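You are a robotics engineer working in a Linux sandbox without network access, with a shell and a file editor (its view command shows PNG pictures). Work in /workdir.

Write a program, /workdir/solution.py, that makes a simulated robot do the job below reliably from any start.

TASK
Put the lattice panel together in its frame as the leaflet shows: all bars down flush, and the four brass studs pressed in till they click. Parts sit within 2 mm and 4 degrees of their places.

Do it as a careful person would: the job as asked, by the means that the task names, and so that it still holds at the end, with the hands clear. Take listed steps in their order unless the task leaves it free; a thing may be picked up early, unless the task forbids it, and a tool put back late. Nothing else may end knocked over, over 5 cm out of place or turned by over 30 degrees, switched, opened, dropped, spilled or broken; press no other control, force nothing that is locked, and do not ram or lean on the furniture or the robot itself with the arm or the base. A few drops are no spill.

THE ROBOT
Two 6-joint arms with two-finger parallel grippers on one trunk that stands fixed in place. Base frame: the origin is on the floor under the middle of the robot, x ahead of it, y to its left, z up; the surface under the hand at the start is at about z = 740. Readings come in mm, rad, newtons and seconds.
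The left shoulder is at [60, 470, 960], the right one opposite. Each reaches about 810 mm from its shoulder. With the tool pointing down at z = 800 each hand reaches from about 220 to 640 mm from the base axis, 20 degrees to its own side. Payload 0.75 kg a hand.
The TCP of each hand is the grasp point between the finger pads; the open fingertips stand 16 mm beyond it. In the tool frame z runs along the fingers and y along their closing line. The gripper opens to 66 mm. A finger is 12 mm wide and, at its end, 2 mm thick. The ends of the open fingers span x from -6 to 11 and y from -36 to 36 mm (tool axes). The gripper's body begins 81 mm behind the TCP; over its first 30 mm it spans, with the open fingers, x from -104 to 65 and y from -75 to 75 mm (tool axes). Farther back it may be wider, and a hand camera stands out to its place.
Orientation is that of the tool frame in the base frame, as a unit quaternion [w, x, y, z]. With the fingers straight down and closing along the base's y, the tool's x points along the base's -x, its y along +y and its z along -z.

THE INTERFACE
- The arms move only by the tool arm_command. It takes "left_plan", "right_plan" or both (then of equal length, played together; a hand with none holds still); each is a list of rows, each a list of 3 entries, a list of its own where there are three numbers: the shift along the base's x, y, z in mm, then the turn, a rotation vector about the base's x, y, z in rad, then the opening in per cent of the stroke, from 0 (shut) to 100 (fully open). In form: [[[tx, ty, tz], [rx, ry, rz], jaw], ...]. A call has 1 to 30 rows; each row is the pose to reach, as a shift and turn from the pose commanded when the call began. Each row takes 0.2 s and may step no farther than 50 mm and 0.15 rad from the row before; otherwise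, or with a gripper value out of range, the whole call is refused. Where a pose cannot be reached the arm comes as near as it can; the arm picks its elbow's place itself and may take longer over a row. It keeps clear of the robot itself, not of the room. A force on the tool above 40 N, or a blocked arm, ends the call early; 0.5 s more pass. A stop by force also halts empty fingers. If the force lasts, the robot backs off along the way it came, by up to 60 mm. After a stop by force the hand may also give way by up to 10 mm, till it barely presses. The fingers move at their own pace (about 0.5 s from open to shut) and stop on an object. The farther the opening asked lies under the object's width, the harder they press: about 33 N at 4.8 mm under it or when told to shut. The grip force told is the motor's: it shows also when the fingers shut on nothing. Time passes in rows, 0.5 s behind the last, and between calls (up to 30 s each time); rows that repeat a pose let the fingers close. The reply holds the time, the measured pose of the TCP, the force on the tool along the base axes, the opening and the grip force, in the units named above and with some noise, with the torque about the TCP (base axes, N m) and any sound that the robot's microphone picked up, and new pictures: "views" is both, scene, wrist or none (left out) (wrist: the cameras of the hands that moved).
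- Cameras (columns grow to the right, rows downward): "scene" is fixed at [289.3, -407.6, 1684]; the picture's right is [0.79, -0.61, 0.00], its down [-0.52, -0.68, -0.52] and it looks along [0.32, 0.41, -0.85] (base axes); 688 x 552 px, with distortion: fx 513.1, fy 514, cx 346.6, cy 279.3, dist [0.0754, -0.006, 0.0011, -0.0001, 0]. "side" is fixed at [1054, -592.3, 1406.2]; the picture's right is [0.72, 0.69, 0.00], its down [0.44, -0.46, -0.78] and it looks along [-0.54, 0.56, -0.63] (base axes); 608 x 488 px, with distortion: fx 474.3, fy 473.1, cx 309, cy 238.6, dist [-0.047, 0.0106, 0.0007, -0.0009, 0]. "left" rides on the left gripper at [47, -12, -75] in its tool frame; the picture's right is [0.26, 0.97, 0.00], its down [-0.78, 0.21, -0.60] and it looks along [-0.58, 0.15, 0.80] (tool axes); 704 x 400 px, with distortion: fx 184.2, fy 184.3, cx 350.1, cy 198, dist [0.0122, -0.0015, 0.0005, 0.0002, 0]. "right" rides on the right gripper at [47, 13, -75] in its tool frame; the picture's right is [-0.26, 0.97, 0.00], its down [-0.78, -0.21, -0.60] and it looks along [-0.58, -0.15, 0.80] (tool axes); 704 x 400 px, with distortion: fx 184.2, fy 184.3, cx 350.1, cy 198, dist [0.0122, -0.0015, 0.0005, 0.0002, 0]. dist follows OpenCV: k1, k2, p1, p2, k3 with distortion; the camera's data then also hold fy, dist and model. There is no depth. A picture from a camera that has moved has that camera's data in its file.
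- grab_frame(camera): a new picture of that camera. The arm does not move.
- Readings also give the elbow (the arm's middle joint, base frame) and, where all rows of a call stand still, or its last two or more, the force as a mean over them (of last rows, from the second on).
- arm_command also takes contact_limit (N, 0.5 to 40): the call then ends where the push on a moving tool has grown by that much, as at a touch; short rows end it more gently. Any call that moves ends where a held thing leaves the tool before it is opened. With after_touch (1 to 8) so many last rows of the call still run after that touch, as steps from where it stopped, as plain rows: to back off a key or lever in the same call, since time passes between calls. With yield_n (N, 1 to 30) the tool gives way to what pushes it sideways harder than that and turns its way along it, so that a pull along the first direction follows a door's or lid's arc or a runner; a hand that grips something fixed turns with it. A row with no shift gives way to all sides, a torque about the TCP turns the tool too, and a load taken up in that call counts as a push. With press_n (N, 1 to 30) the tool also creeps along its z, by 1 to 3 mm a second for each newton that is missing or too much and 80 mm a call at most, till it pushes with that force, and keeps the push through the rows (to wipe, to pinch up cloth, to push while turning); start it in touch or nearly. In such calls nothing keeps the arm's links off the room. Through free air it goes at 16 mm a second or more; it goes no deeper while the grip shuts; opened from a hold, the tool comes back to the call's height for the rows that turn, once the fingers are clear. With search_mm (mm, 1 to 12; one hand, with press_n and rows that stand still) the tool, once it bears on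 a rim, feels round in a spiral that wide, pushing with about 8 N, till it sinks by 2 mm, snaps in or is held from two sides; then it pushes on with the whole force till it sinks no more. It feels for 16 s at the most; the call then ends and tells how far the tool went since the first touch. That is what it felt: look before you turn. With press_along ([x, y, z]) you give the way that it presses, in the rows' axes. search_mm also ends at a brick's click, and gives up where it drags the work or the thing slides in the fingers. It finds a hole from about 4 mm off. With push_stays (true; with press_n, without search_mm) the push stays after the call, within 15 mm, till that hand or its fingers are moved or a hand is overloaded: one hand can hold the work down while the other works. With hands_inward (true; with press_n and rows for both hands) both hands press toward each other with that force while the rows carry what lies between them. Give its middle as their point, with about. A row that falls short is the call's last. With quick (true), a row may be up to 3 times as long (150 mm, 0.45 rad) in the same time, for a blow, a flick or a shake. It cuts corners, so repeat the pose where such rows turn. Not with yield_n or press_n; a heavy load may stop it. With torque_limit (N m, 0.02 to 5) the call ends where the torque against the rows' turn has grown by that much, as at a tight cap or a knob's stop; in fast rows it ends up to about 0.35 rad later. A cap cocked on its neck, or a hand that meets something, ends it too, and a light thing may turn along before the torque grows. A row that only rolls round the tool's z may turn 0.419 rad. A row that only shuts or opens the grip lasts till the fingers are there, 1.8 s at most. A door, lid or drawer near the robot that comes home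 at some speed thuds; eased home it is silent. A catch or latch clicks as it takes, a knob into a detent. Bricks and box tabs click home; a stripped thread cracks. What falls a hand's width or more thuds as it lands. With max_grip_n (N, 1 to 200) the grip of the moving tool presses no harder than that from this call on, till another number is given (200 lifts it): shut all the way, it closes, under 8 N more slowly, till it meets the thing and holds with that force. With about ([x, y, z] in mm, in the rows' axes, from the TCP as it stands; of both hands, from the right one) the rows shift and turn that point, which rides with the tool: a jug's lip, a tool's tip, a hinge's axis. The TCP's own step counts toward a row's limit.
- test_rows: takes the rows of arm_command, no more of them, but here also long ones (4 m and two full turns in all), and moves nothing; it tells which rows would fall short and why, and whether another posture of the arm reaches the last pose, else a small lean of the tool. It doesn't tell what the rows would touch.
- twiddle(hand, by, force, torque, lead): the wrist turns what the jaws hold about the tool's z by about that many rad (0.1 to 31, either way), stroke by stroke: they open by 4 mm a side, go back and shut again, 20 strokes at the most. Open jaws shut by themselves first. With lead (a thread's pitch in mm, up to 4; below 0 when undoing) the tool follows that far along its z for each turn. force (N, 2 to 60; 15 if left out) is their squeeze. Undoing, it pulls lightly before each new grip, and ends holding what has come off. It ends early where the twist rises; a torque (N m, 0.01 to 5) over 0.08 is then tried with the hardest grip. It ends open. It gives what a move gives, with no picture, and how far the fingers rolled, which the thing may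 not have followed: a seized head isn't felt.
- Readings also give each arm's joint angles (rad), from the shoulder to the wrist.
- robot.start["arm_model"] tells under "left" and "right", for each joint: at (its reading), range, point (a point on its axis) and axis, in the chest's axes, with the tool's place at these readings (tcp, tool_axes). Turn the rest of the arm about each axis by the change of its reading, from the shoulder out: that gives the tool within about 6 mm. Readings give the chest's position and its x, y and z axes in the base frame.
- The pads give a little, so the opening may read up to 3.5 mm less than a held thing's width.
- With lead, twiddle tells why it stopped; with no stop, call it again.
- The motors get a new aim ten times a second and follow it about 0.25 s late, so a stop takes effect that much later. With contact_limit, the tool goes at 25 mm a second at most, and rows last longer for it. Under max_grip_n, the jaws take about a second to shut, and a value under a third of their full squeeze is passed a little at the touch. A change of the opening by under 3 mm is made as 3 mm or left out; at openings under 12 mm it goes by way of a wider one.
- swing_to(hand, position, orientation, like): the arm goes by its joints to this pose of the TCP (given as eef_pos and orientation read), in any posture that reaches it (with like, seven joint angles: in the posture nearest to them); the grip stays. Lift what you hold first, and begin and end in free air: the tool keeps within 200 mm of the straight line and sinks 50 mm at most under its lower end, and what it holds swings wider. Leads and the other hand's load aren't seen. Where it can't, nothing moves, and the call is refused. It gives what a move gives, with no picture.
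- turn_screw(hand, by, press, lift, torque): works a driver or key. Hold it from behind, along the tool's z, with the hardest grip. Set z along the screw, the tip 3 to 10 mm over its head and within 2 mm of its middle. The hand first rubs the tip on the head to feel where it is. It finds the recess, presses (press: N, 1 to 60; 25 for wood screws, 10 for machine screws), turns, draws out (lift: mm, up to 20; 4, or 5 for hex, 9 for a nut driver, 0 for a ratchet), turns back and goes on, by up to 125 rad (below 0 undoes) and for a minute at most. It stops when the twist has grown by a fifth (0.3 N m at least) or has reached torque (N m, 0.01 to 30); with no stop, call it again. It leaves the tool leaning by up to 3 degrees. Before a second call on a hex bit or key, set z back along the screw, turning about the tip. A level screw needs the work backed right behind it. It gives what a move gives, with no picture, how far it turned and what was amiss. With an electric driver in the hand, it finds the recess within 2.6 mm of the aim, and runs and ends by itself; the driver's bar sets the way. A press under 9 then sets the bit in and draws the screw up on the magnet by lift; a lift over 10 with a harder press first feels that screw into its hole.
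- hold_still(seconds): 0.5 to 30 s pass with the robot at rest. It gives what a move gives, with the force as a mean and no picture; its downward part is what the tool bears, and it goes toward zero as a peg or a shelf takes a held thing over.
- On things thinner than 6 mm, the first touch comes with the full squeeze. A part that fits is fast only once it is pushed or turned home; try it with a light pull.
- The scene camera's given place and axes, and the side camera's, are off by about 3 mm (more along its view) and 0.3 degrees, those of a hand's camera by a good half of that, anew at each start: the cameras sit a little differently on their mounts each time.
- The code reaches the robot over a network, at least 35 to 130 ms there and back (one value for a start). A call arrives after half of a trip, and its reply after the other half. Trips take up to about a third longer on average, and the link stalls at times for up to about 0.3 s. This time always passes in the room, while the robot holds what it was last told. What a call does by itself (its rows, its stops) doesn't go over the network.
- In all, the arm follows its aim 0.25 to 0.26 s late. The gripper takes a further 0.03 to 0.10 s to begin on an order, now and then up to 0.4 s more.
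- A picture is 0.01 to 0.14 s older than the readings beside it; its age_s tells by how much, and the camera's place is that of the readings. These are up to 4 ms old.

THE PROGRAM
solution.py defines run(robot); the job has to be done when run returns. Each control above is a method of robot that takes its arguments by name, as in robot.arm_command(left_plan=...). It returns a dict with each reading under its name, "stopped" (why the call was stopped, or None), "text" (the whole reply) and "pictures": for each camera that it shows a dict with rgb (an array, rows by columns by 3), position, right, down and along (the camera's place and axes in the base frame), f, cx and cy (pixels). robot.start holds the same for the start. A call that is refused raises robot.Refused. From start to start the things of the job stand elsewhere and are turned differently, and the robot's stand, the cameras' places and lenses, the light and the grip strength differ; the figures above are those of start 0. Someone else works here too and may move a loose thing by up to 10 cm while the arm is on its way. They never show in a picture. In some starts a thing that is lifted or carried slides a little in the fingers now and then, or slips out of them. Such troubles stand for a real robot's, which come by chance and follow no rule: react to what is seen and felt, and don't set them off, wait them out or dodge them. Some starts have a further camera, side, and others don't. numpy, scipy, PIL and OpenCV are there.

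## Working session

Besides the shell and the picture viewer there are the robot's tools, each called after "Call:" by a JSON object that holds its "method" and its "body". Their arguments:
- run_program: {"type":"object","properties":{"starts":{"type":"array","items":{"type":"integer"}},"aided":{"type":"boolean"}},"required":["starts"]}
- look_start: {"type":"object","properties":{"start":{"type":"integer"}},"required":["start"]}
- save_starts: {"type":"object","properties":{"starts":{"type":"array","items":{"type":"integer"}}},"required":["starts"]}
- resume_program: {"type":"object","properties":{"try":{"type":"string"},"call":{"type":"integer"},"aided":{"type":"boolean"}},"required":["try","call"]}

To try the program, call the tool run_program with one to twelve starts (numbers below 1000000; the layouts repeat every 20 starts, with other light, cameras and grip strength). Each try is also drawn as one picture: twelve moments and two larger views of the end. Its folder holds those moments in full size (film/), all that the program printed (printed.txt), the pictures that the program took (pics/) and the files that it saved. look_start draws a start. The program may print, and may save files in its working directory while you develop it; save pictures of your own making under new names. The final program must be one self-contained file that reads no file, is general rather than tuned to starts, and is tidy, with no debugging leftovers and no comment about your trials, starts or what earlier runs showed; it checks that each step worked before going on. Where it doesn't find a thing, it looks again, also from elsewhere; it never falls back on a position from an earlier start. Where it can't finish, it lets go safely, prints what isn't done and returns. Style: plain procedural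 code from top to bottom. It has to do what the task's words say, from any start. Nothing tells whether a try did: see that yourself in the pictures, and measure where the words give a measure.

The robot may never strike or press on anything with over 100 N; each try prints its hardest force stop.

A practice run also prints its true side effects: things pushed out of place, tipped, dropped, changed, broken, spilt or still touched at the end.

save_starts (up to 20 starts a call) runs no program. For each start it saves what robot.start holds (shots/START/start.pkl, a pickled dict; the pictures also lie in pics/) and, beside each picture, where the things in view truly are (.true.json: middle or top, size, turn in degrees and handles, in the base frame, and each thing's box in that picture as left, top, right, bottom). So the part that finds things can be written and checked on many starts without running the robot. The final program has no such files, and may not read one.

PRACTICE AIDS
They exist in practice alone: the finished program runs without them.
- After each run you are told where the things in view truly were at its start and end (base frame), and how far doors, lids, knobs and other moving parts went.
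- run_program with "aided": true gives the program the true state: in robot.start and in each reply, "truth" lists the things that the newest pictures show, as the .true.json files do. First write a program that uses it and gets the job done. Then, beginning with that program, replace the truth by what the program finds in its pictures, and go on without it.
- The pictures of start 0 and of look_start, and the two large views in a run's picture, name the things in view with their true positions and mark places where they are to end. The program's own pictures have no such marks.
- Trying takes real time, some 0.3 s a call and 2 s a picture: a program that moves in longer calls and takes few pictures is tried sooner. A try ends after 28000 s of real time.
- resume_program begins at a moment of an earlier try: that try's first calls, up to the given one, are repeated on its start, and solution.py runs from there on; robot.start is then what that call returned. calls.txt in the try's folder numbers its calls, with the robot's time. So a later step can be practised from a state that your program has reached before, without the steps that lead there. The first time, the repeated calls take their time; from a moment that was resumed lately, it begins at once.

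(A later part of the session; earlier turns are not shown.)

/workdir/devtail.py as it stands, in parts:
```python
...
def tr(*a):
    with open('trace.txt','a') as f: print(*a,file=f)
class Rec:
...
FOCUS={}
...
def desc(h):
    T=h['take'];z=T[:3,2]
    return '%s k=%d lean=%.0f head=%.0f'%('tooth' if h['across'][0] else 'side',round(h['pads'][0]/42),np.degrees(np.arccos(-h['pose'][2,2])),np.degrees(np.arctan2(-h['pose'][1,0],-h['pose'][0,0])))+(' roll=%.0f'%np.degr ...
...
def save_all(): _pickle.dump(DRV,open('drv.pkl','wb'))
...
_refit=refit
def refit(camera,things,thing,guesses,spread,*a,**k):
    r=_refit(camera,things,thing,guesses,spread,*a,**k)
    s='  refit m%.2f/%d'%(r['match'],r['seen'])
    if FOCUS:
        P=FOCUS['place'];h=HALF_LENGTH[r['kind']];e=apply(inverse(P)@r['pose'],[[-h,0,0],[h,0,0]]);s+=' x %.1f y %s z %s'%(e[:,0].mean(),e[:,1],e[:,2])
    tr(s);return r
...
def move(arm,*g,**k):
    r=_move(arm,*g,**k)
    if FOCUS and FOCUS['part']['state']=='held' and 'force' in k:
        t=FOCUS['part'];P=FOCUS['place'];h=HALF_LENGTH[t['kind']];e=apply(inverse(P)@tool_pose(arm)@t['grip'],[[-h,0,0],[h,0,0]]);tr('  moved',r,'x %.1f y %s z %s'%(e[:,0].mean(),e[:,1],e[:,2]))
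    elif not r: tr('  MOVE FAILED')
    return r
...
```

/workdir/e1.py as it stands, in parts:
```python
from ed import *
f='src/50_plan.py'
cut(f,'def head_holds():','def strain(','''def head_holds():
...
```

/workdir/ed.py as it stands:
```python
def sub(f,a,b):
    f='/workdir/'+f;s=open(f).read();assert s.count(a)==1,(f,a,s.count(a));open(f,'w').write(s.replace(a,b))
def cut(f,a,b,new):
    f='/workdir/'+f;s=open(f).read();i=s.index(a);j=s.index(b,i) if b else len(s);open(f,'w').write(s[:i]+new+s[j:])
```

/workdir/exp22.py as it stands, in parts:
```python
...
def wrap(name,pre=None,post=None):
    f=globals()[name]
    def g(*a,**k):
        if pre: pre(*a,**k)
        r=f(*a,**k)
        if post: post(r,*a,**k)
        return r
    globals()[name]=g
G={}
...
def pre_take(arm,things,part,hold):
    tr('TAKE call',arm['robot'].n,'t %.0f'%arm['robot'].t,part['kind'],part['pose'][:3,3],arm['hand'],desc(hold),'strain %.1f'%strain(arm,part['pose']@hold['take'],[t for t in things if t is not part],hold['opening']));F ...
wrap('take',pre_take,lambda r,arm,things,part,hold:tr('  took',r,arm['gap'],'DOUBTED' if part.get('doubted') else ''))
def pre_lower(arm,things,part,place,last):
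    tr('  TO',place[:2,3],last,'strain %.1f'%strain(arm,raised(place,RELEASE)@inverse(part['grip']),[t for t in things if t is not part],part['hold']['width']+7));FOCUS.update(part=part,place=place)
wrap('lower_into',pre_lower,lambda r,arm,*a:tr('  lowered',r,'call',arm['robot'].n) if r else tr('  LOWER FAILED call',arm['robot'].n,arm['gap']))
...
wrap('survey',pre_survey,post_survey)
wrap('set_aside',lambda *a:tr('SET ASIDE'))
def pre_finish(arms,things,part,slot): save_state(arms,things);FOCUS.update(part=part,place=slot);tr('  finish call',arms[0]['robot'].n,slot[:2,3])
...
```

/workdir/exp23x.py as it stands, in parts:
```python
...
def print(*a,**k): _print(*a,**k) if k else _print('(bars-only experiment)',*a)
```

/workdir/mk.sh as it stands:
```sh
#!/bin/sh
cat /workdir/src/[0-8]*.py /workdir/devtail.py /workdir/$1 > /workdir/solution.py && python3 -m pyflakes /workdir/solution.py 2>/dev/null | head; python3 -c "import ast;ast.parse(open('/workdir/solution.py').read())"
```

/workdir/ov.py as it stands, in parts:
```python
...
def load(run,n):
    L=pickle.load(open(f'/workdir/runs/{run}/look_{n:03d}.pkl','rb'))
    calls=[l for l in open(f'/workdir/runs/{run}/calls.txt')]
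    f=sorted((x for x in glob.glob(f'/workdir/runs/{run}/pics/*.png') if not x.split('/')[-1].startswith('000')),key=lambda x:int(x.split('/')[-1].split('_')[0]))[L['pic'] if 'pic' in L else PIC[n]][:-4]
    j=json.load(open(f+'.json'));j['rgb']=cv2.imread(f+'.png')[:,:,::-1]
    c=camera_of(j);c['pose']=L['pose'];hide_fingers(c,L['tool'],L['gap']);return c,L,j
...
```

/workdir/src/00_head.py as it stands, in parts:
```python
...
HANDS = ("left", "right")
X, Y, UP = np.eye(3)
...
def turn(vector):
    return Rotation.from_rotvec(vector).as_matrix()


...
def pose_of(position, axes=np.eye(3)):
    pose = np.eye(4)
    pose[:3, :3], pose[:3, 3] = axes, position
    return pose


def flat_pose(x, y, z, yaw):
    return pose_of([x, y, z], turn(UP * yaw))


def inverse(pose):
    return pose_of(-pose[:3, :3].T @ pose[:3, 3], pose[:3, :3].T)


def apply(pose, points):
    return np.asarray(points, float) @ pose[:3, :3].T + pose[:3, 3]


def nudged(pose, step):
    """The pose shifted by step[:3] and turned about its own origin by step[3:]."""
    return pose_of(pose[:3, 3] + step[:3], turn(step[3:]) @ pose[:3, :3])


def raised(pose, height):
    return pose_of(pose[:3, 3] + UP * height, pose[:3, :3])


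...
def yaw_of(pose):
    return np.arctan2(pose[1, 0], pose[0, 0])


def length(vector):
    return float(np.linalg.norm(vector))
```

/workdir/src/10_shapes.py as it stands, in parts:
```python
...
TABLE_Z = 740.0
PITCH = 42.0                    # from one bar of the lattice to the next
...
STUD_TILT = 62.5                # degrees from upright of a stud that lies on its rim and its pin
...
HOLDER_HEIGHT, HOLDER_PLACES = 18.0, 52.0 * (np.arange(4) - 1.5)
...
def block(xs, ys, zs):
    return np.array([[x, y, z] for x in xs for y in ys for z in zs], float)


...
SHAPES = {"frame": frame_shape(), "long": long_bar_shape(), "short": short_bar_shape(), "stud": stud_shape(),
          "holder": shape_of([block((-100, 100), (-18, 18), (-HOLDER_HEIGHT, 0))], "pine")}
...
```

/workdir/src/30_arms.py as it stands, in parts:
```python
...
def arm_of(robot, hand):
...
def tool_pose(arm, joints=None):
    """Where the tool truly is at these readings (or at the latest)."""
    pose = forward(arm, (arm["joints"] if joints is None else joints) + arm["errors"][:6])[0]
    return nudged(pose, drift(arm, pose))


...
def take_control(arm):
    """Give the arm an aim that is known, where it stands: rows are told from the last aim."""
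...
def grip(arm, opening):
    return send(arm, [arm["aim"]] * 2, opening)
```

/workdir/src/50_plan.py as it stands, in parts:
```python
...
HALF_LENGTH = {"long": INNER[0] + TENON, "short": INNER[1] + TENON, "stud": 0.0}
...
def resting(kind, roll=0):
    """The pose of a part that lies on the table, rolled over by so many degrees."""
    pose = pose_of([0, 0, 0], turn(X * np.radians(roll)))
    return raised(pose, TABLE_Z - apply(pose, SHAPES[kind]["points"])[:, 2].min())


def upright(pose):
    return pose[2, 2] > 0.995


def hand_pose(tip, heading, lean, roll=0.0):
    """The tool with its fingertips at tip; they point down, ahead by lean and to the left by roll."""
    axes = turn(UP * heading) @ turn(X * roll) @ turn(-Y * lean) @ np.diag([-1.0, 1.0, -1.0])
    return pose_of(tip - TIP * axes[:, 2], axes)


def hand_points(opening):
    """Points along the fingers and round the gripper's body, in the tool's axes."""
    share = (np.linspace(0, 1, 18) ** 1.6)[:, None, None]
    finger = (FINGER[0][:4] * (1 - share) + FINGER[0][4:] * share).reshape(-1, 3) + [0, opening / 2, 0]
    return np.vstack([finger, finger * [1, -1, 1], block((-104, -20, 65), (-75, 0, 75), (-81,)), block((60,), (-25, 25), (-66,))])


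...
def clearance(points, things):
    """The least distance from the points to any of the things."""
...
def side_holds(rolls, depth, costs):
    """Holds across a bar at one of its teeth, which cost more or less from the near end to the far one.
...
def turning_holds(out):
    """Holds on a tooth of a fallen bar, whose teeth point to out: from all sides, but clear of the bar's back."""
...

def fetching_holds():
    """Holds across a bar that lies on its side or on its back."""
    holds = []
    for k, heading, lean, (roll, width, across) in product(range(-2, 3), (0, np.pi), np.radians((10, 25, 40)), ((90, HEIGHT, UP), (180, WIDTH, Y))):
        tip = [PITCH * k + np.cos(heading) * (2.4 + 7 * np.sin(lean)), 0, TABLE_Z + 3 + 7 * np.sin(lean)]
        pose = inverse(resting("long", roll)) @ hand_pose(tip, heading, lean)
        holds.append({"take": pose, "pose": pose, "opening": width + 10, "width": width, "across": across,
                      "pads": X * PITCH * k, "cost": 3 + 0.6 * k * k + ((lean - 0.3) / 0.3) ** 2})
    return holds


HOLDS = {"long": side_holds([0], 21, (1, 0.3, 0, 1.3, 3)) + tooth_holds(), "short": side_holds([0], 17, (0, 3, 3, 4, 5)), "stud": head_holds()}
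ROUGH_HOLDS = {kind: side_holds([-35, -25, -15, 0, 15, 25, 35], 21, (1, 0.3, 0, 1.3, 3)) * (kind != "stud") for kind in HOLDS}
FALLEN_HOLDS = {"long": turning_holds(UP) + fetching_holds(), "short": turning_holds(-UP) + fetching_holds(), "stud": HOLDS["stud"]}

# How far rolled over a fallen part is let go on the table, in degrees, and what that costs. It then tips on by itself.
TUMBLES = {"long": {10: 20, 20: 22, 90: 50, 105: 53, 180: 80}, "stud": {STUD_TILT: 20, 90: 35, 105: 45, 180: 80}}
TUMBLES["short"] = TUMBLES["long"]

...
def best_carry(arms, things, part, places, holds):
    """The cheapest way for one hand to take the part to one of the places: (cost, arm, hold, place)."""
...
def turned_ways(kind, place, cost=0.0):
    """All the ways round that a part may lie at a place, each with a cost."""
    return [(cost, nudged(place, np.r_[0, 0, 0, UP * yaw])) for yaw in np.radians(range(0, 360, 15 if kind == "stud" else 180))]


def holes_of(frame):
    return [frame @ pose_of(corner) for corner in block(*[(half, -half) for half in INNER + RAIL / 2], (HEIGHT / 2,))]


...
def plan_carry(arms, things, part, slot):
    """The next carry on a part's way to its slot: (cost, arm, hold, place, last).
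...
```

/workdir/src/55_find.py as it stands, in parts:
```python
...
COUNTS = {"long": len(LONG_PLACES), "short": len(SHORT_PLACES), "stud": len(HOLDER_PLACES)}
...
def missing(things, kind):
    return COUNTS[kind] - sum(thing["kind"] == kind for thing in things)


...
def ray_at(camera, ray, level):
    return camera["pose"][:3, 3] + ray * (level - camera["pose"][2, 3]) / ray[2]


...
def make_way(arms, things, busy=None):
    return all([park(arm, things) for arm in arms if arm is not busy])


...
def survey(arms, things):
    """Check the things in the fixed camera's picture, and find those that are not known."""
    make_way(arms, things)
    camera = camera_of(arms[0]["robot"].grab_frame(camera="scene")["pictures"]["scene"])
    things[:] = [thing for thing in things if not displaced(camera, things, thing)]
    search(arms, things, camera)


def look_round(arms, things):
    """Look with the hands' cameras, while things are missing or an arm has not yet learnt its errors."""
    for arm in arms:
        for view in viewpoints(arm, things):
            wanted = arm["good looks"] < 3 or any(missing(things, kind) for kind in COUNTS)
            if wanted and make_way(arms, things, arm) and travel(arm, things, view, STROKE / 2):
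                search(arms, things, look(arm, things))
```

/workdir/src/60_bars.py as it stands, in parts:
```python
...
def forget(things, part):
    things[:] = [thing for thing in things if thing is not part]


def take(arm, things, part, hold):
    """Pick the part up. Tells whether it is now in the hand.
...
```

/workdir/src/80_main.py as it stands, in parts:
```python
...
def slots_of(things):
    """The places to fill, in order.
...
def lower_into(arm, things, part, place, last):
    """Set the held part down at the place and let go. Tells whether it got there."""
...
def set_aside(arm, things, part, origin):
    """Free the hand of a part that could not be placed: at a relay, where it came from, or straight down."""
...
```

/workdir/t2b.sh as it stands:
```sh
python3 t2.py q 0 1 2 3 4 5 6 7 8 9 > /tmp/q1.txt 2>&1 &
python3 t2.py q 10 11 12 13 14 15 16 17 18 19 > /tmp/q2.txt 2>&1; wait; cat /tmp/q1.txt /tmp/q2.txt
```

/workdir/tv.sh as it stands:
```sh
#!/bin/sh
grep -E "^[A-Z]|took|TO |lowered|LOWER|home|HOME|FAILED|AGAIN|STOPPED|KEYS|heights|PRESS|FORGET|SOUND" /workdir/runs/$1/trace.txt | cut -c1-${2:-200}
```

View /workdir/pics/a.png

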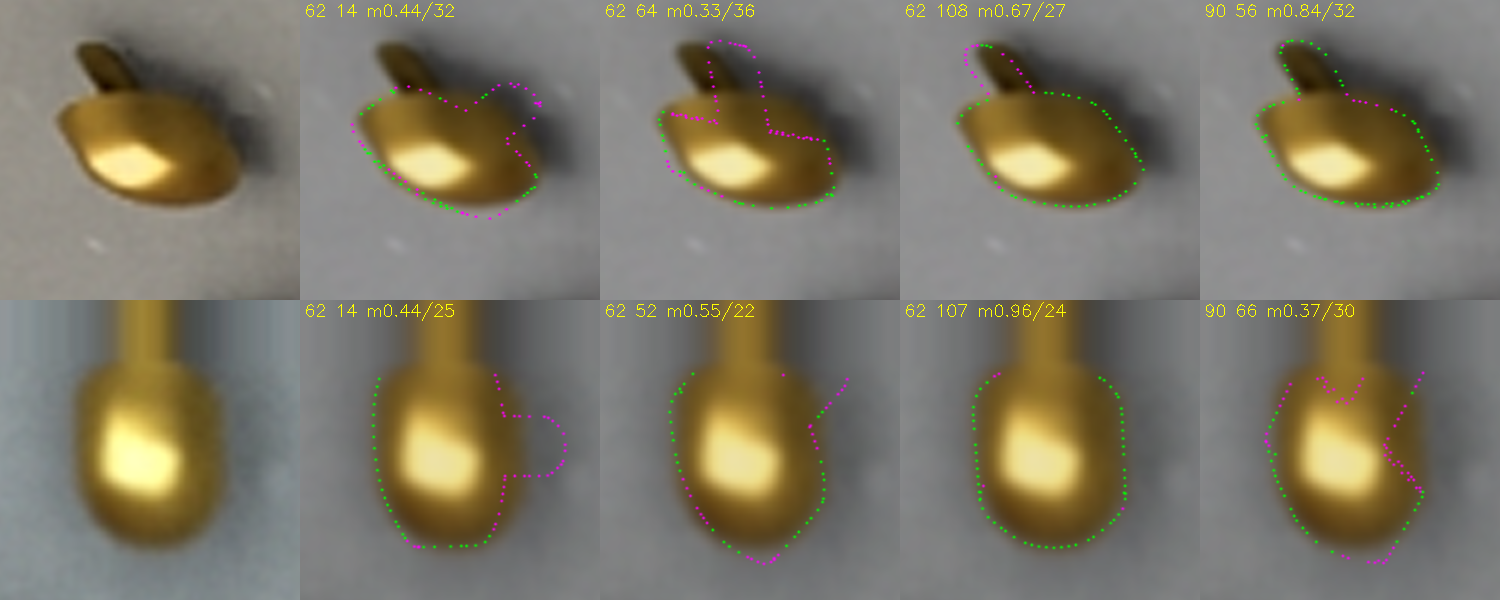

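```bash
cd /workdir; cat > t10.py <<'EOF'
exec(open('dev.py').read())
s=pickle.load(open('shots/3/start.pkl','rb'))
class R: start=s
arms=[arm_of(R,h) for h in HANDS]
fr=dict(kind='frame',pose=flat_pose(572,40,752,-np.pi/2),state='fixed');ho=dict(kind='holder',pose=flat_pose(587,-380,758,0),state='loose')
def lean(T): return np.degrees(np.arccos(-T[2,2]))*np.sign(-T[2,0]+1e-9)
def roll(P): return np.degrees(np.arccos(P[2,2].clip(-1,1)))
def chain(kind,pose,slot,extra=[]):
    part=dict(kind=kind,pose=pose,state='loose');th=[fr,ho]+extra+[part];out='';t0=time.time()
    for _ in range(5):
        cost,arm,hold,place,last=plan_carry(arms,th,part,slot)
        if arm is None: out+=' NO PLAN';break
        a,b=part['pose']@hold['take'],place@hold['pose']
        out+=' | %s c%.0f lean %.0f/%.0f>%.0f k%d to (%.0f,%.0f) r%.0f'%(arm['hand'][0],cost,lean(a),np.degrees(np.arcsin(a[2,1])),lean(b),round(hold['pads'][0]/42),*place[:2,3],roll(place))
        if last: break
        r=roll(place)
        if r>1:
            r=min((62.5,90,180) if kind=='stud' else (0,90,180),key=lambda q:abs(q-r));place=flat_pose(*place[:2,3],0,yaw_of(place))@resting(kind,r)
        part['pose']=place
    return out+' %.0fs'%(time.time()-t0)
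rng=np.random.default_rng(int(sys.argv[2]))
for i in range(int(sys.argv[3])):
    if sys.argv[1]=='stud':
        while 1:
            c=[(587,-380),(461,-113)][i%2];x,y=np.add(c,rng.uniform(-1,1,2)*[(170,90),(90,90)][i%2]);r=rng.choice([62.5,62.5,90,180]);yaw=rng.uniform(0,360)
            P=flat_pose(x,y,0,np.radians(yaw))@resting('stud',r)
            if clearance(apply(P,SHAPES['stud']['points']),[fr,ho])>0.2 and not (448<x<696 and y>-126): break
        print('stud (%.0f,%.0f) r%.0f yaw %.0f room %.0f'%(x,y,r,yaw,clearance(apply(P,SHAPES['stud']['points']),[fr,ho])),chain('stud',P,holes_of(fr['pose'])[3]),flush=True)
    else:
        kind=['long','short'][i%2];r=rng.choice([90,90,90,180])
        if i%3==0: x,y,yaw=392,rng.uniform(0,90),90
        elif kind=='long': x,y,yaw=rng.uniform(560,640),rng.uniform(-320,-180),0
        else: x,y,yaw=rng.uniform(440,710),rng.uniform(340,430),90
        yaw+=rng.choice([0,180])+rng.normal()*5
        P=flat_pose(x,y,0,np.radians(yaw))@resting(kind,r)
        print('%s (%.0f,%.0f) r%.0f yaw %.0f'%(kind,x,y,r,yaw),chain(kind,P,fr['pose']@(flat_pose(0,21,0,0) if kind=='long' else flat_pose(21,0,0,np.pi/2))),flush=True)
EOF
export OMP_NUM_THREADS=1; timeout 500 python3 t10.py stud 0 24 > /tmp/q1.txt 2>&1 & timeout 500 python3 t10.py bar 0 24 > /tmp/q2.txt 2>&1; wait; cat /tmp/q1.txt /tmp/q2.txt
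```

```text
stud (634,-421) r62 yaw 6 room 10  | r c14 lean -34/13>30 k0 to (461,-113) r0 | l c7 lean 40/0>40 k0 to (461,193) r0 1s
stud (371,-49) r180 yaw 12 room 50  | r c43 lean -40/-0>52 k0 to (393,40) r90 | l c13 lean -25/-15>70 k0 to (461,193) r0 10s
stud (665,-438) r62 yaw 195 room 27  | r c14 lean -34/-13>30 k0 to (461,-113) r0 | l c7 lean 40/0>40 k0 to (461,193) r0 1s
stud (425,-127) r180 yaw 10 room 13  | r c45 lean -40/0>52 k0 to (393,40) r90 | l c19 lean -25/-15>70 k0 to (461,193) r0 9s
stud (459,-349) r90 yaw 222 room 17  | r c16 lean -45/-0>45 k0 to (461,-113) r0 | l c7 lean 40/0>40 k0 to (461,193) r0 2s
stud (395,-73) r90 yaw 189 room 43  | l c7 lean 40/0>-50 k0 to (461,193) r0 0s
stud (619,-409) r180 yaw 320 room 1  | r c56 lean -40/-0>43 k0 to (393,40) r105 | l c6 lean 40/0>-50 k0 to (461,193) r0 3s
stud (412,-91) r62 yaw 30 room 23  | r c14 lean -34/13>30 k0 to (461,-113) r0 | l c7 lean 40/0>40 k0 to (461,193) r0 2s
stud (700,-328) r62 yaw 316 room 22  | r c14 lean -38/-0>25 k0 to (461,-113) r0 | l c7 lean 40/0>40 k0 to (461,193) r0 2s
stud (382,-142) r62 yaw 54 room 50  | r c13 lean -43/-0>20 k0 to (461,-113) r0 | l c7 lean 40/0>40 k0 to (461,193) r0 2s
stud (570,-327) r90 yaw 19 room 22  | r c22 lean -35/-0>55 k0 to (461,-113) r0 | l c7 lean 40/0>40 k0 to (461,193) r0 2s
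stud (444,-167) r62 yaw 33 room 31  | r c13 lean -43/-0>20 k0 to (461,-113) r0 | l c7 lean 40/0>40 k0 to (461,193) r0 2s
stud (614,-416) r180 yaw 72 room 8  | r c88 lean -40/0>-40 k0 to (393,40) r180 | r c44 lean -30/-0>60 k0 to (393,40) r90 | l c13 lean -25/-15>70 k0 to (461,193) r0 22s
stud (392,-72) r90 yaw 334 room 47  | r c17 lean -45/-0>45 k0 to (461,-113) r0 | l c7 lean 40/0>40 k0 to (461,193) r0 2s
stud (746,-467) r62 yaw 353 room 50  NO PLAN 1s
stud (543,-176) r180 yaw 350 room 40  | r c43 lean -40/-0>52 k0 to (393,40) r90 | l c13 lean -25/-15>70 k0 to (461,193) r0 7s
stud (720,-322) r62 yaw 84 room 43  | r c27 lean 37/-0>37 k0 to (393,40) r63 | l c2 lean -30/-13>35 k0 to (461,193) r0 1s
stud (500,-200) r62 yaw 185 room 50  | r c13 lean -34/-13>30 k0 to (461,-113) r0 | l c7 lean 40/0>40 k0 to (461,193) r0 1s
stud (733,-458) r180 yaw 303 room 50  | r c43 lean 50/0>-40 k0 to (393,40) r90 | l c13 lean -25/-15>70 k0 to (461,193) r0 3s
stud (383,-141) r62 yaw 348 room 50  | r c13 lean -43/-0>20 k0 to (461,-113) r0 | l c7 lean 40/0>40 k0 to (461,193) r0 2s
stud (608,-423) r62 yaw 87 room 15  | r c19 lean -13/13>60 k0 to (461,-113) r0 | l c7 lean 40/0>40 k0 to (461,193) r0 1s
stud (531,-162) r62 yaw 104 room 24  | r c19 lean 26/26>60 k0 to (461,-113) r0 | l c7 lean 40/0>40 k0 to (461,193) r0 1s
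stud (608,-418) r62 yaw 295 room 11  | r c14 lean -39/-13>25 k0 to (461,-113) r0 | l c7 lean 40/0>40 k0 to (461,193) r0 1s
stud (437,-189) r180 yaw 235 room 50  | r c43 lean -40/-0>52 k0 to (393,40) r90 | l c13 lean -25/-15>70 k0 to (461,193) r0 8s
long (392,24) r180 yaw 273  | l c83 lean 10/0>10 k0 to (393,40) r180 | l c83 lean 10/0>10 k0 to (393,40) r180 | l c83 lean 10/0>10 k0 to (393,40) r180 | l c83 lean 10/0>10 k0 to (393,40) r180 | l c83 lean 10/0>10 k0 to (393,40) r180 2s
short (660,422) r90 yaw 97  | l c52 lean 10/0>10 k0 to (393,40) r90 | l c27 lean -20/0>50 k1 to (393,40) r20 | l c3 lean 25/0>25 k2 to (572,19) r0 2s
long (603,-189) r180 yaw 177  | r c83 lean 25/-0>25 k0 to (393,40) r180 | l c83 lean 10/0>10 k0 to (393,40) r180 | l c83 lean 10/0>10 k0 to (393,40) r180 | l c83 lean 10/0>10 k0 to (393,40) r180 | l c83 lean 10/0>10 k0 to (393,40) r180 2s
short (392,77) r90 yaw 89  | l c27 lean -20/0>50 k0 to (393,40) r20 | l c3 lean 25/0>25 k2 to (572,19) r0 1s
long (574,-199) r180 yaw 178  | r c83 lean 25/0>25 k0 to (393,40) r180 | l c83 lean 10/0>10 k0 to (393,40) r180 | l c83 lean 10/0>10 k0 to (393,40) r180 | l c83 lean 10/0>10 k0 to (393,40) r180 | l c83 lean 10/0>10 k0 to (393,40) r180 2s
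short (554,343) r90 yaw 97  | l c27 lean -20/0>50 k1 to (393,40) r20 | l c3 lean 25/0>25 k2 to (572,19) r0 1s
long (392,58) r90 yaw 275  | r c22 lean 30/0>-50 k0 to (393,40) r10 | l c5 lean 35/0>35 k1 to (593,40) r0 0s
short (709,428) r180 yaw 88  | l c82 lean 30/0>30 k0 to (393,40) r180 | l c56 lean -20/0>55 k1 to (393,40) r105 | l c27 lean -20/0>50 k1 to (393,40) r20 | l c3 lean 25/0>25 k2 to (572,19) r0 3s
long (615,-266) r180 yaw 179  | r c83 lean 25/-0>25 k0 to (393,40) r180 | l c83 lean 10/0>10 k0 to (393,40) r180 | l c83 lean 10/0>10 k0 to (393,40) r180 | l c83 lean 10/0>10 k0 to (393,40) r180 | l c83 lean 10/0>10 k0 to (393,40) r180 2s
short (392,47) r90 yaw 272  | l c27 lean 30/0>-40 k0 to (393,40) r20 | l c3 lean 25/0>25 k2 to (572,19) r0 1s
long (631,-189) r90 yaw 7  | r c23 lean 30/0>-50 k-1 to (393,40) r10 | l c5 lean 35/0>35 k1 to (593,40) r0 0s
short (527,393) r90 yaw 274  | l c29 lean -20/0>50 k1 to (393,40) r20 | l c3 lean 25/0>25 k2 to (572,19) r0 1s
long (392,80) r180 yaw 97  | l c83 lean 10/0>10 k0 to (393,40) r180 | l c83 lean 10/0>10 k0 to (393,40) r180 | l c83 lean 10/0>10 k0 to (393,40) r180 | l c83 lean 10/0>10 k0 to (393,40) r180 | l c83 lean 10/0>10 k0 to (393,40) r180 2s
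short (463,415) r90 yaw 272  | l c31 lean -20/0>50 k2 to (393,40) r20 | l c3 lean 25/0>25 k2 to (572,19) r0 1s
long (630,-312) r90 yaw -6  | r c22 lean 30/0>-50 k0 to (393,40) r10 | l c5 lean 35/0>35 k1 to (593,40) r0 0s
short (392,41) r90 yaw 93  | l c27 lean -20/0>50 k1 to (393,40) r20 | l c3 lean 25/0>25 k2 to (572,19) r0 1s
long (564,-263) r90 yaw -6  | r c22 lean 30/0>-50 k0 to (393,40) r10 | l c5 lean 35/0>35 k1 to (593,40) r0 0s
short (597,367) r180 yaw 89  | l c82 lean 0/0>0 k0 to (393,40) r180 | l c56 lean -20/0>55 k1 to (393,40) r105 | l c27 lean -20/0>50 k1 to (393,40) r20 | l c3 lean 25/0>25 k2 to (572,19) r0 3s
long (392,85) r180 yaw 93  | l c83 lean 10/0>10 k0 to (393,40) r180 | l c83 lean 10/0>10 k0 to (393,40) r180 | l c83 lean 10/0>10 k0 to (393,40) r180 | l c83 lean 10/0>10 k0 to (393,40) r180 | l c83 lean 10/0>10 k0 to (393,40) r180 3s
short (610,423) r90 yaw 95  | l c52 lean 0/0>0 k0 to (393,40) r90 | l c27 lean -20/0>50 k1 to (393,40) r20 | l c3 lean 25/0>25 k2 to (572,19) r0 2s
long (600,-260) r90 yaw 189  | r c23 lean -20/0>60 k1 to (393,-10) r10 | l c5 lean 35/0>35 k1 to (593,40) r0 0s
short (392,85) r90 yaw 275  | l c27 lean 30/0>-40 k0 to (393,40) r20 | l c3 lean 25/0>25 k2 to (572,19) r0 1s
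long (600,-246) r180 yaw 177  | r c83 lean 25/-0>25 k0 to (393,40) r180 | l c83 lean 10/0>10 k0 to (393,40) r180 | l c83 lean 10/0>10 k0 to (393,40) r180 | l c83 lean 10/0>10 k0 to (393,40) r180 | l c83 lean 10/0>10 k0 to (393,40) r180 2s
short (638,404) r90 yaw 93  | l c52 lean 10/0>10 k0 to (393,40) r90 | l c27 lean -20/0>50 k1 to (393,40) r20 | l c3 lean 25/0>25 k2 to (572,19) r0 2s
```

```bash
cd /workdir; cat > e2.py <<'EOF'
from ed import *
f='src/50_plan.py'
cut(f,'def fetching_holds():','HOLDS = {','''def fetching_holds(kind, roll, height):
    """Holds from above on a part that lies rolled over, with the fingertips this high over the table."""
    holds, rest = [], resting(kind, roll)
    sides, steps = apply(rest, SHAPES[kind]["points"])[:, 1], range(-2, 3) if HALF_LENGTH[kind] else [0]
    for k, heading, lean in product(steps, (0, np.pi), np.radians((10, 25, 35, 45))):
        tip = [PITCH * k + np.cos(heading) * (2.4 + 7 * np.sin(lean)), (sides.min() + sides.max()) / 2, TABLE_Z + height + 7 * np.sin(lean)]
        pose = inverse(rest) @ hand_pose(tip, heading, lean)
        holds.append({"take": pose, "pose": pose, "opening": np.ptp(sides) + 10, "width": np.ptp(sides), "across": rest[1, :3],
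                      "pads": X * PITCH * k, "cost": (4 if HALF_LENGTH[kind] else 12) + 0.6 * k * k + ((lean - 0.3) / 0.3) ** 2})
    return holds


''')
cut(f,'FALLEN_HOLDS = {','\n\n# How far','''FALLEN_HOLDS = {kind: turning_holds(out) + fetching_holds(kind, 90, 3) + fetching_holds(kind, 180, 11) for kind, out in (("long", UP), ("short", -UP))}
FALLEN_HOLDS["stud"] = HOLDS["stud"] + fetching_holds("stud", STUD_TILT, 1.5)''')
sub(f,'''105: 53, 180: 80}, "stud"''','''105: 53, 135: 55, 180: 80}, "stud"''')
sub(f,'''block((-104, -20, 65), (-75, 0, 75), (-81,)), block((60,), (-25, 25), (-66,))])''','''block((-110, -20, 70), (-78, 0, 78), (-78,)), block((65,), (-25, 25), (-63,))])''')
EOF
python3 e2.py; export OMP_NUM_THREADS=1; timeout 500 python3 t10.py stud 0 24 > /tmp/q1.txt 2>&1 & timeout 500 python3 t10.py bar 0 24 > /tmp/q2.txt 2>&1; wait; cat /tmp/q1.txt /tmp/q2.txt
```

```text
stud (634,-421) r62 yaw 6 room 10  | r c14 lean -34/13>30 k0 to (461,-113) r0 | l c7 lean 40/0>40 k0 to (461,193) r0 1s
stud (371,-49) r180 yaw 12 room 50  | r c43 lean -40/-0>50 k0 to (393,40) r90 | l c26 lean -18/-15>22 k0 to (393,40) r63 | l c7 lean -2/-0>60 k0 to (461,193) r0 9s
stud (665,-438) r62 yaw 195 room 27  | r c14 lean -34/-13>30 k0 to (461,-113) r0 | l c7 lean 40/0>40 k0 to (461,193) r0 1s
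stud (425,-127) r180 yaw 10 room 13  | r c47 lean 50/0>-40 k0 to (393,40) r90 | l c26 lean -18/-15>22 k0 to (393,40) r63 | l c7 lean -2/-0>60 k0 to (461,193) r0 9s
stud (459,-349) r90 yaw 222 room 17  | r c17 lean -40/-0>50 k0 to (461,-113) r0 | l c7 lean 40/0>40 k0 to (461,193) r0 1s
stud (395,-73) r90 yaw 189 room 43  | l c7 lean 40/0>-50 k0 to (461,193) r0 0s
stud (619,-409) r180 yaw 320 room 1  | r c56 lean -40/-0>43 k0 to (393,40) r105 | l c7 lean -30/-0>60 k0 to (461,193) r0 2s
stud (412,-91) r62 yaw 30 room 23  | r c14 lean -34/13>30 k0 to (461,-113) r0 | l c7 lean 40/0>40 k0 to (461,193) r0 1s
stud (700,-328) r62 yaw 316 room 22  | r c14 lean -33/-0>30 k0 to (461,-113) r0 | l c7 lean 40/0>40 k0 to (461,193) r0 1s
stud (382,-142) r62 yaw 54 room 50  | r c13 lean -43/-0>20 k0 to (461,-113) r0 | l c7 lean 40/0>40 k0 to (461,193) r0 1s
stud (570,-327) r90 yaw 19 room 22  | r c22 lean -35/-0>55 k0 to (461,-113) r0 | l c7 lean 40/0>40 k0 to (461,193) r0 1s
stud (444,-167) r62 yaw 33 room 31  | r c13 lean -43/-0>20 k0 to (461,-113) r0 | l c7 lean 40/0>40 k0 to (461,193) r0 1s
stud (614,-416) r180 yaw 72 room 8  | r c88 lean -40/0>-40 k0 to (393,40) r180 | r c45 lean 50/0>-40 k0 to (393,40) r90 | l c26 lean -18/-15>22 k0 to (393,40) r63 | l c7 lean -2/-0>60 k0 to (461,193) r0 18s
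stud (392,-72) r90 yaw 334 room 47  | r c27 lean 18/-15>-22 k0 to (393,40) r63 | l c5 lean -27/-26>55 k0 to (461,193) r0 2s
stud (746,-467) r62 yaw 353 room 50  | r c34 lean 35/0>35 k0 to (393,40) r63 | l c5 lean -27/26>55 k0 to (461,193) r0 1s
stud (543,-176) r180 yaw 350 room 40  | r c43 lean 50/0>-40 k0 to (393,40) r90 | l c26 lean -18/-15>22 k0 to (393,40) r63 | l c7 lean -2/-0>60 k0 to (461,193) r0 7s
stud (720,-322) r62 yaw 84 room 43  | r c27 lean 37/-0>37 k0 to (393,40) r63 | l c2 lean -30/-13>35 k0 to (461,193) r0 1s
stud (500,-200) r62 yaw 185 room 50  | r c13 lean -34/-13>30 k0 to (461,-113) r0 | l c7 lean 40/0>40 k0 to (461,193) r0 1s
stud (733,-458) r180 yaw 303 room 50  | r c43 lean 50/0>-40 k0 to (393,40) r90 | l c26 lean -18/-15>22 k0 to (393,40) r63 | l c7 lean -2/-0>60 k0 to (461,193) r0 3s
stud (383,-141) r62 yaw 348 room 50  | r c13 lean -43/-0>20 k0 to (461,-113) r0 | l c7 lean 40/0>40 k0 to (461,193) r0 1s
stud (608,-423) r62 yaw 87 room 15  | r c19 lean -13/13>60 k0 to (461,-113) r0 | l c7 lean 40/0>40 k0 to (461,193) r0 1s
stud (531,-162) r62 yaw 104 room 24  | r c19 lean 26/26>60 k0 to (461,-113) r0 | l c7 lean 40/0>40 k0 to (461,193) r0 1s
stud (608,-418) r62 yaw 295 room 11  | r c15 lean -34/-13>30 k0 to (461,-113) r0 | l c7 lean 40/0>40 k0 to (461,193) r0 1s
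stud (437,-189) r180 yaw 235 room 50  | r c43 lean -40/-0>50 k0 to (393,40) r90 | l c26 lean -18/-15>22 k0 to (393,40) r63 | l c7 lean -2/-0>60 k0 to (461,193) r0 8s
long (392,24) r180 yaw 273  | l c60 lean 10/0>46 k-1 to (393,40) r135 | l c23 lean -20/0>60 k1 to (393,40) r10 | l c5 lean 35/0>35 k1 to (593,40) r0 1s
short (660,422) r90 yaw 97  | l c52 lean 10/0>10 k0 to (393,40) r90 | l c27 lean -20/0>50 k1 to (393,40) r20 | l c3 lean 25/0>25 k2 to (572,19) r0 1s
long (603,-189) r180 yaw 177  | r c61 lean 25/-0>50 k1 to (393,-60) r135 | l c22 lean 40/0>-40 k0 to (393,40) r10 | l c5 lean 35/0>35 k1 to (593,40) r0 0s
short (392,77) r90 yaw 89  | l c27 lean -20/0>50 k0 to (393,40) r20 | l c3 lean 25/0>25 k2 to (572,19) r0 1s
long (574,-199) r180 yaw 178  | r c61 lean 25/0>50 k1 to (393,-60) r135 | l c22 lean 40/0>-40 k0 to (393,40) r10 | l c5 lean 35/0>35 k1 to (593,40) r0 0s
short (554,343) r90 yaw 97  | l c27 lean -20/0>50 k1 to (393,40) r20 | l c3 lean 25/0>25 k2 to (572,19) r0 0s
long (392,58) r90 yaw 275  | r c22 lean 40/0>-40 k0 to (393,40) r10 | l c5 lean 35/0>35 k1 to (593,40) r0 0s
short (709,428) r180 yaw 88  | l c82 lean 30/0>30 k0 to (393,40) r180 | l c56 lean -20/0>55 k1 to (393,40) r105 | l c27 lean -20/0>50 k1 to (393,40) r20 | l c3 lean 25/0>25 k2 to (572,19) r0 2s
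long (615,-266) r180 yaw 179  | r c61 lean 25/-0>50 k1 to (393,-60) r135 | l c22 lean 40/0>-40 k0 to (393,40) r10 | l c5 lean 35/0>35 k1 to (593,40) r0 0s
short (392,47) r90 yaw 272  | l c27 lean 30/0>-40 k0 to (393,40) r20 | l c3 lean 25/0>25 k2 to (572,19) r0 1s
long (631,-189) r90 yaw 7  | r c23 lean 40/0>-40 k-1 to (393,40) r10 | l c5 lean 35/0>35 k1 to (593,40) r0 0s
short (527,393) r90 yaw 274  | l c29 lean -20/0>50 k1 to (393,40) r20 | l c3 lean 25/0>25 k2 to (572,19) r0 1s
long (392,80) r180 yaw 97  | l c59 lean 10/0>46 k0 to (393,40) r135 | l c23 lean -20/0>60 k1 to (393,40) r10 | l c5 lean 35/0>35 k1 to (593,40) r0 1s
short (463,415) r90 yaw 272  | l c31 lean -20/0>50 k2 to (393,40) r20 | l c3 lean 25/0>25 k2 to (572,19) r0 1s
long (630,-312) r90 yaw -6  | r c22 lean 40/0>-40 k0 to (393,40) r10 | l c5 lean 35/0>35 k1 to (593,40) r0 0s
short (392,41) r90 yaw 93  | l c27 lean -20/0>50 k1 to (393,40) r20 | l c3 lean 25/0>25 k2 to (572,19) r0 1s
long (564,-263) r90 yaw -6  | r c22 lean -30/0>50 k0 to (393,40) r10 | l c5 lean 35/0>35 k1 to (593,40) r0 0s
short (597,367) r180 yaw 89  | l c57 lean 0/0>45 k0 to (393,40) r135 | l c27 lean -20/0>50 k1 to (393,40) r20 | l c3 lean 25/0>25 k2 to (572,19) r0 2s
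long (392,85) r180 yaw 93  | l c59 lean 10/0>46 k0 to (393,40) r135 | l c23 lean -20/0>60 k1 to (393,40) r10 | l c5 lean 35/0>35 k1 to (593,40) r0 1s
short (610,423) r90 yaw 95  | l c52 lean 0/0>0 k0 to (393,40) r90 | l c27 lean -20/0>50 k1 to (393,40) r20 | l c3 lean 25/0>25 k2 to (572,19) r0 2s
long (600,-260) r90 yaw 189  | r c23 lean -20/0>60 k1 to (393,-10) r10 | l c5 lean 35/0>35 k1 to (593,40) r0 0s
short (392,85) r90 yaw 275  | l c27 lean 30/0>-40 k0 to (393,40) r20 | l c3 lean 25/0>25 k2 to (572,19) r0 1s
long (600,-246) r180 yaw 177  | r c61 lean 25/-0>50 k1 to (393,-60) r135 | l c22 lean 40/0>-40 k0 to (393,40) r10 | l c5 lean 35/0>35 k1 to (593,40) r0 0s
short (638,404) r90 yaw 93  | l c52 lean 10/0>10 k0 to (393,40) r90 | l c27 lean -20/0>50 k1 to (393,40) r20 | l c3 lean 25/0>25 k2 to (572,19) r0 2s
```

```bash
cd /workdir; OMP_NUM_THREADS=1 sh t2b.sh
```

```text
start 0 [0, 0, 0] r1 r6 R11 l5 R13 l7 l3 l1 l1 l2 Lr12 r2 Lr12 r1 R15 l6 R16 l7 r7 r3
start 1 [0, 0, 0] r2 r5 R11 l5 R13 l7 l3 l1 l1 l1 Lr12 r2 Lr12 r1 R15 l6 R16 l7 r7 r3
start 2 [0, 0, 0] r2 r6 R11 l5 R13 l7 l3 l1 l1 l1 Lr12 r2 Lr12 r1 R15 l6 R16 l7 r7 r3
start 3 [0, 0, 0] r1 r6 R11 l5 R13 l7 l3 l1 l1 l1 Lr12 r2 Lr12 r1 R15 l6 R16 l7 r7 r3
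start 4 [0, 0, 0] r2 r6 R11 l5 R13 l7 l3 l1 l1 l1 Lr12 r2 Lr12 r1 R15 l6 R16 l7 r7 r3
start 5 [0, 0, 0] r2 r6 R11 l5 R13 l7 l3 l1 l1 l2 Lr12 r2 Lr12 r1 R15 l6 R16 l7 r7 r3
start 6 [0, 0, 0] r1 r6 R11 l5 R13 l7 l3 l1 l1 l1 Lr12 r2 Lr10 r1 R15 l6 R16 l7 r7 r3
start 7 [0, 0, 0] r1 r6 R11 l5 R13 l7 l3 l1 l1 l1 Lr12 r2 Lr12 r1 R15 l6 R16 l7 r7 r3
start 8 [0, 0, 0] r2 r6 R11 l5 R13 l7 l3 l1 l1 l1 Lr12 r2 Lr12 r1 R15 l6 R16 l7 r7 r3
start 9 [0, 0, 0] r2 r6 R11 l5 R13 l7 l3 l1 l1 l1 Lr12 r2 Lr12 r1 R15 l6 R16 l7 r7 r3
start 10 [0, 0, 0] r2 r6 R11 l5 R13 l7 l3 l1 l1 l1 Lr12 r2 Lr15 r1 R15 l6 R16 l7 r7 r3
start 11 [0, 0, 0] r1 r6 R11 l5 R13 l7 l3 l1 l1 l1 Lr12 r2 Lr12 r1 R15 l6 R16 l7 r7 r3
start 12 [0, 0, 0] r2 r6 R11 l5 R13 l7 l3 l1 l1 l1 Lr12 r2 Lr12 r1 R15 l6 R16 l7 r7 r3
start 13 [0, 0, 0] r2 r6 R11 l5 R13 l7 l3 l1 l1 l1 Lr12 r2 Lr12 r1 R15 l6 R16 l7 r7 r3
start 14 [0, 0, 0] r2 r6 R11 l5 R13 l7 l3 l1 l1 l1 Lr12 r2 Lr12 r1 R15 l6 R16 l7 r7 r3
start 15 [0, 0, 0] r1 r6 R11 l5 R13 l7 l3 l1 l1 l1 Lr12 r2 Lr12 r1 R15 l6 R16 l7 r7 r3
start 16 [0, 0, 0] r2 r6 R11 l5 R13 l7 l3 l1 l1 l1 Lr12 r2 Lr12 r1 R15 l6 R16 l7 r7 r3
start 17 [0, 0, 0] r2 r5 R11 l5 R13 l7 l3 l1 l1 l1 Lr12 r2 Lr16 r1 R15 l6 R16 l7 r7 r3
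start 18 [0, 0, 0] r2 r5 R11 l5 R13 l7 l3 l1 l1 l1 Lr12 r2 Lr11 r1 R15 l6 R16 l7 r7 r3
start 19 [0, 0, 0] r1 r6 R11 l5 R13 l7 l3 l1 l1 l1 Lr12 r2 Lr12 r1 R15 l6 R16 l7 r7 r3
```

```bash
cd /workdir; cp -r src bak/src_025; python3 - <<'EOF'
from ed import *
sub('exp22.py',"""wrap('set_aside',""","""wrap('look_round',lambda arms,things:tr('LOOK ROUND',arms[0]['robot'].n),lambda r,arms,things:tr('  missing',[missing(things,k) for k in COUNTS]))
def pre_stud(camera,things,ray): G['count']=len(things)
def post_stud(r,camera,things,ray):
    s=things[-1];tr('FOUND STUD',s['pose'][:3,3],'tilt %.0f yaw %.0f m %.2f/%d'%(np.degrees(np.arccos(s['pose'][2,2].clip(-1,1))),np.degrees(yaw_of(s['pose'])),s['match'],s['seen'])) if len(things)>G['count'] else tr('NO STUD at',ray_at(camera,ray,750))
wrap('find_stud',pre_stud,post_stud)
wrap('set_aside',""")
sub('exp22.py',"""tr('  TO',place[:2,3],last,""","""tr('  TO',place[:2,3],'roll %.0f'%np.degrees(np.arccos(place[2,2].clip(-1,1))),angles(place@part['hold']['pose']),last,""")
sub('exp22.py',"""arm['hand'],desc(hold),""","""arm['hand'],'k=%d L=%.0f w=%.0f'%(round(hold['pads'][0]/42),np.degrees(np.arccos(-hold['pose'][2,2].clip(-1,1))),hold['width']),angles(part['pose']@hold['take']),""")
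sub('exp22.py',"G={}\n","""G={}
def angles(T):
    h=np.arctan2(-T[0,1],T[1,1]);z=turn(-UP*h)@T[:3,2];return 'head %.0f lean %.0f roll %.0f'%tuple(np.degrees([h,np.arcsin(z[0]),np.arcsin(T[2,1])]))
""")
sub('devtail.py',"""    r=_refit(camera,things,thing,guesses,spread,*a,**k)
""","""    r=_refit(camera,things,thing,guesses,spread,*a,**k)
    if len(guesses)>20: return r
""")
EOF
cat > exp25x.py <<'EOF'
import os
START=int(os.getcwd().split('start')[-1])
DROP=[]
_lift=lift
def lift(arm):
    if DROP and arm['gap']>8 and arm['opening']==0:
        roll=DROP.pop();part=FOCUS['part']
        move(arm,raised(tool_pose(arm),22),speed=12);T=raised(tool_pose(arm),18)
        if roll: T=nudged(T,np.r_[0,0,0,part['pose'][:3,0]*np.radians(roll)])
        ok=move(arm,T,speed=20);grip(arm,arm['gap']+8);grip(arm,0);tr('DROPPED',roll,ok);move(arm,raised(tool_pose(arm),20))
    else: _lift(arm)
def tell(robot):
    for t in robot.grab_frame(camera='scene').get('truth',[]):
        if t.get('tilt') or 'stud' in t['name']: tr('  TRUTH',t['name'],t['centre'],'yaw',t['yaw'],'tilt',t['tilt'],t['foot_top_z'])
def run(robot):
    robot=Rec(robot)
    try:
        arms,things=[arm_of(robot,hand) for hand in HANDS],[]
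        for arm in arms: take_control(arm)
        survey(arms,things);look_round(arms,things)
        def up(things): return all(upright(t['pose']) for t in things) and not any(missing(things,k) for k in COUNTS)
        if START%2==0:
            holes=holes_of(things[0]['pose']);hole=min(holes,key=lambda h:length(h[:2,3]-[461,-113]))
            spots=[things[[t['kind'] for t in things].index('holder')]['pose']@pose_of(X*x) for x in HOLDER_PLACES];spots.sort(key=lambda p:p[0,3])
            for n in range(8):
                if robot.t>620: break
                studs=[t for t in things if t['kind']=='stud'];part=next((t for t in studs if length(t['pose'][:2,3]-hole[:2,3])<6),None) or min(studs,key=lambda t:t['pose'][0,3])
                at_relay=length(part['pose'][:2,3]-hole[:2,3])<6
                others=[t for t in studs if t is not part]
                target=max(holes,key=lambda h:h[1,3]-h[0,3]) if at_relay else hole
                cost,arm,hold,place=best_carry(arms,things,part,turned_ways('stud',target),HOLDS['stud'])
                make_way(arms,things,arm);DROP.append(0);take(arm,things,part,hold);DROP.clear();forget(things,part)
                for _ in range(4):
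                    make_way(arms,things);tell(robot);survey(arms,things)
                    part=next((t for t in things if t['kind']=='stud' and not any(t is u for u in others)),None)
                    if part is None: look_round(arms,things);continue
                    if length(part['pose'][:2,3]-hole[:2,3])<6 and upright(part['pose']): break
                    cost,arm,hold,place,last=plan_carry(arms,things,part,hole)
                    if arm is None: tr('NO PLAN');break
                    make_way(arms,things,arm);origin=part['pose']
                    if take(arm,things,part,hold) and lower_into(arm,things,part,place,last) and last: break
                    if part['state']=='held': set_aside(arm,things,part,origin)
        else:
            slots=slots_of(things)
            for n in range(8):
                if robot.t>620: break
                kind,slot=[slots[2],slots[4]][n%2]
                bars=[t for t in things if t['kind']==kind and upright(t['pose'])];part=min(bars,key=lambda t:t['pose'][0,3]+0.2*abs(t['pose'][1,3]))
                others=[t for t in things if t is not part]
                cost,arm,hold,place=best_carry(arms,things,part,[(0,part['pose'])],side_holds([0],21,(1,.3,0,1.3,3)))
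                make_way(arms,things,arm);DROP.append([35,35,-35,-35][n%4]);take(arm,things,part,hold);DROP.clear();forget(things,part)
                for _ in range(4):
                    make_way(arms,things);tell(robot);survey(arms,things)
                    part=next((t for t in things if t['kind']==kind and not upright(t['pose'])),None)
                    if part is None and missing(things,kind): look_round(arms,things);continue
                    if part is None: break
                    cost,arm,hold,place,last=plan_carry(arms,things,part,slot)
                    if arm is None: tr('NO PLAN');break
                    make_way(arms,things,arm);origin=part['pose']
                    take(arm,things,part,hold) and lower_into(arm,things,part,place,last)
                    if part['state']=='held': set_aside(arm,things,part,origin)
        make_way(arms,things);tell(robot)
    finally: save_all();tr('END call',robot.n,'t %.0f'%robot.t,'cpu %.0f'%_time.process_time())
EOF
cat exp22.py exp25x.py > exp25.py; ./mk.sh exp25.py; sed -i 's/|SOUND"/|SOUND|TRUTH|missing \\["/' tv.sh; cat tv.sh
```

```text
#!/bin/sh
grep -E "^[A-Z]|took|TO |lowered|LOWER|home|HOME|FAILED|AGAIN|STOPPED|KEYS|heights|PRESS|FORGET|SOUND|TRUTH|missing \[" /workdir/runs/$1/trace.txt | cut -c1-${2:-200}
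```

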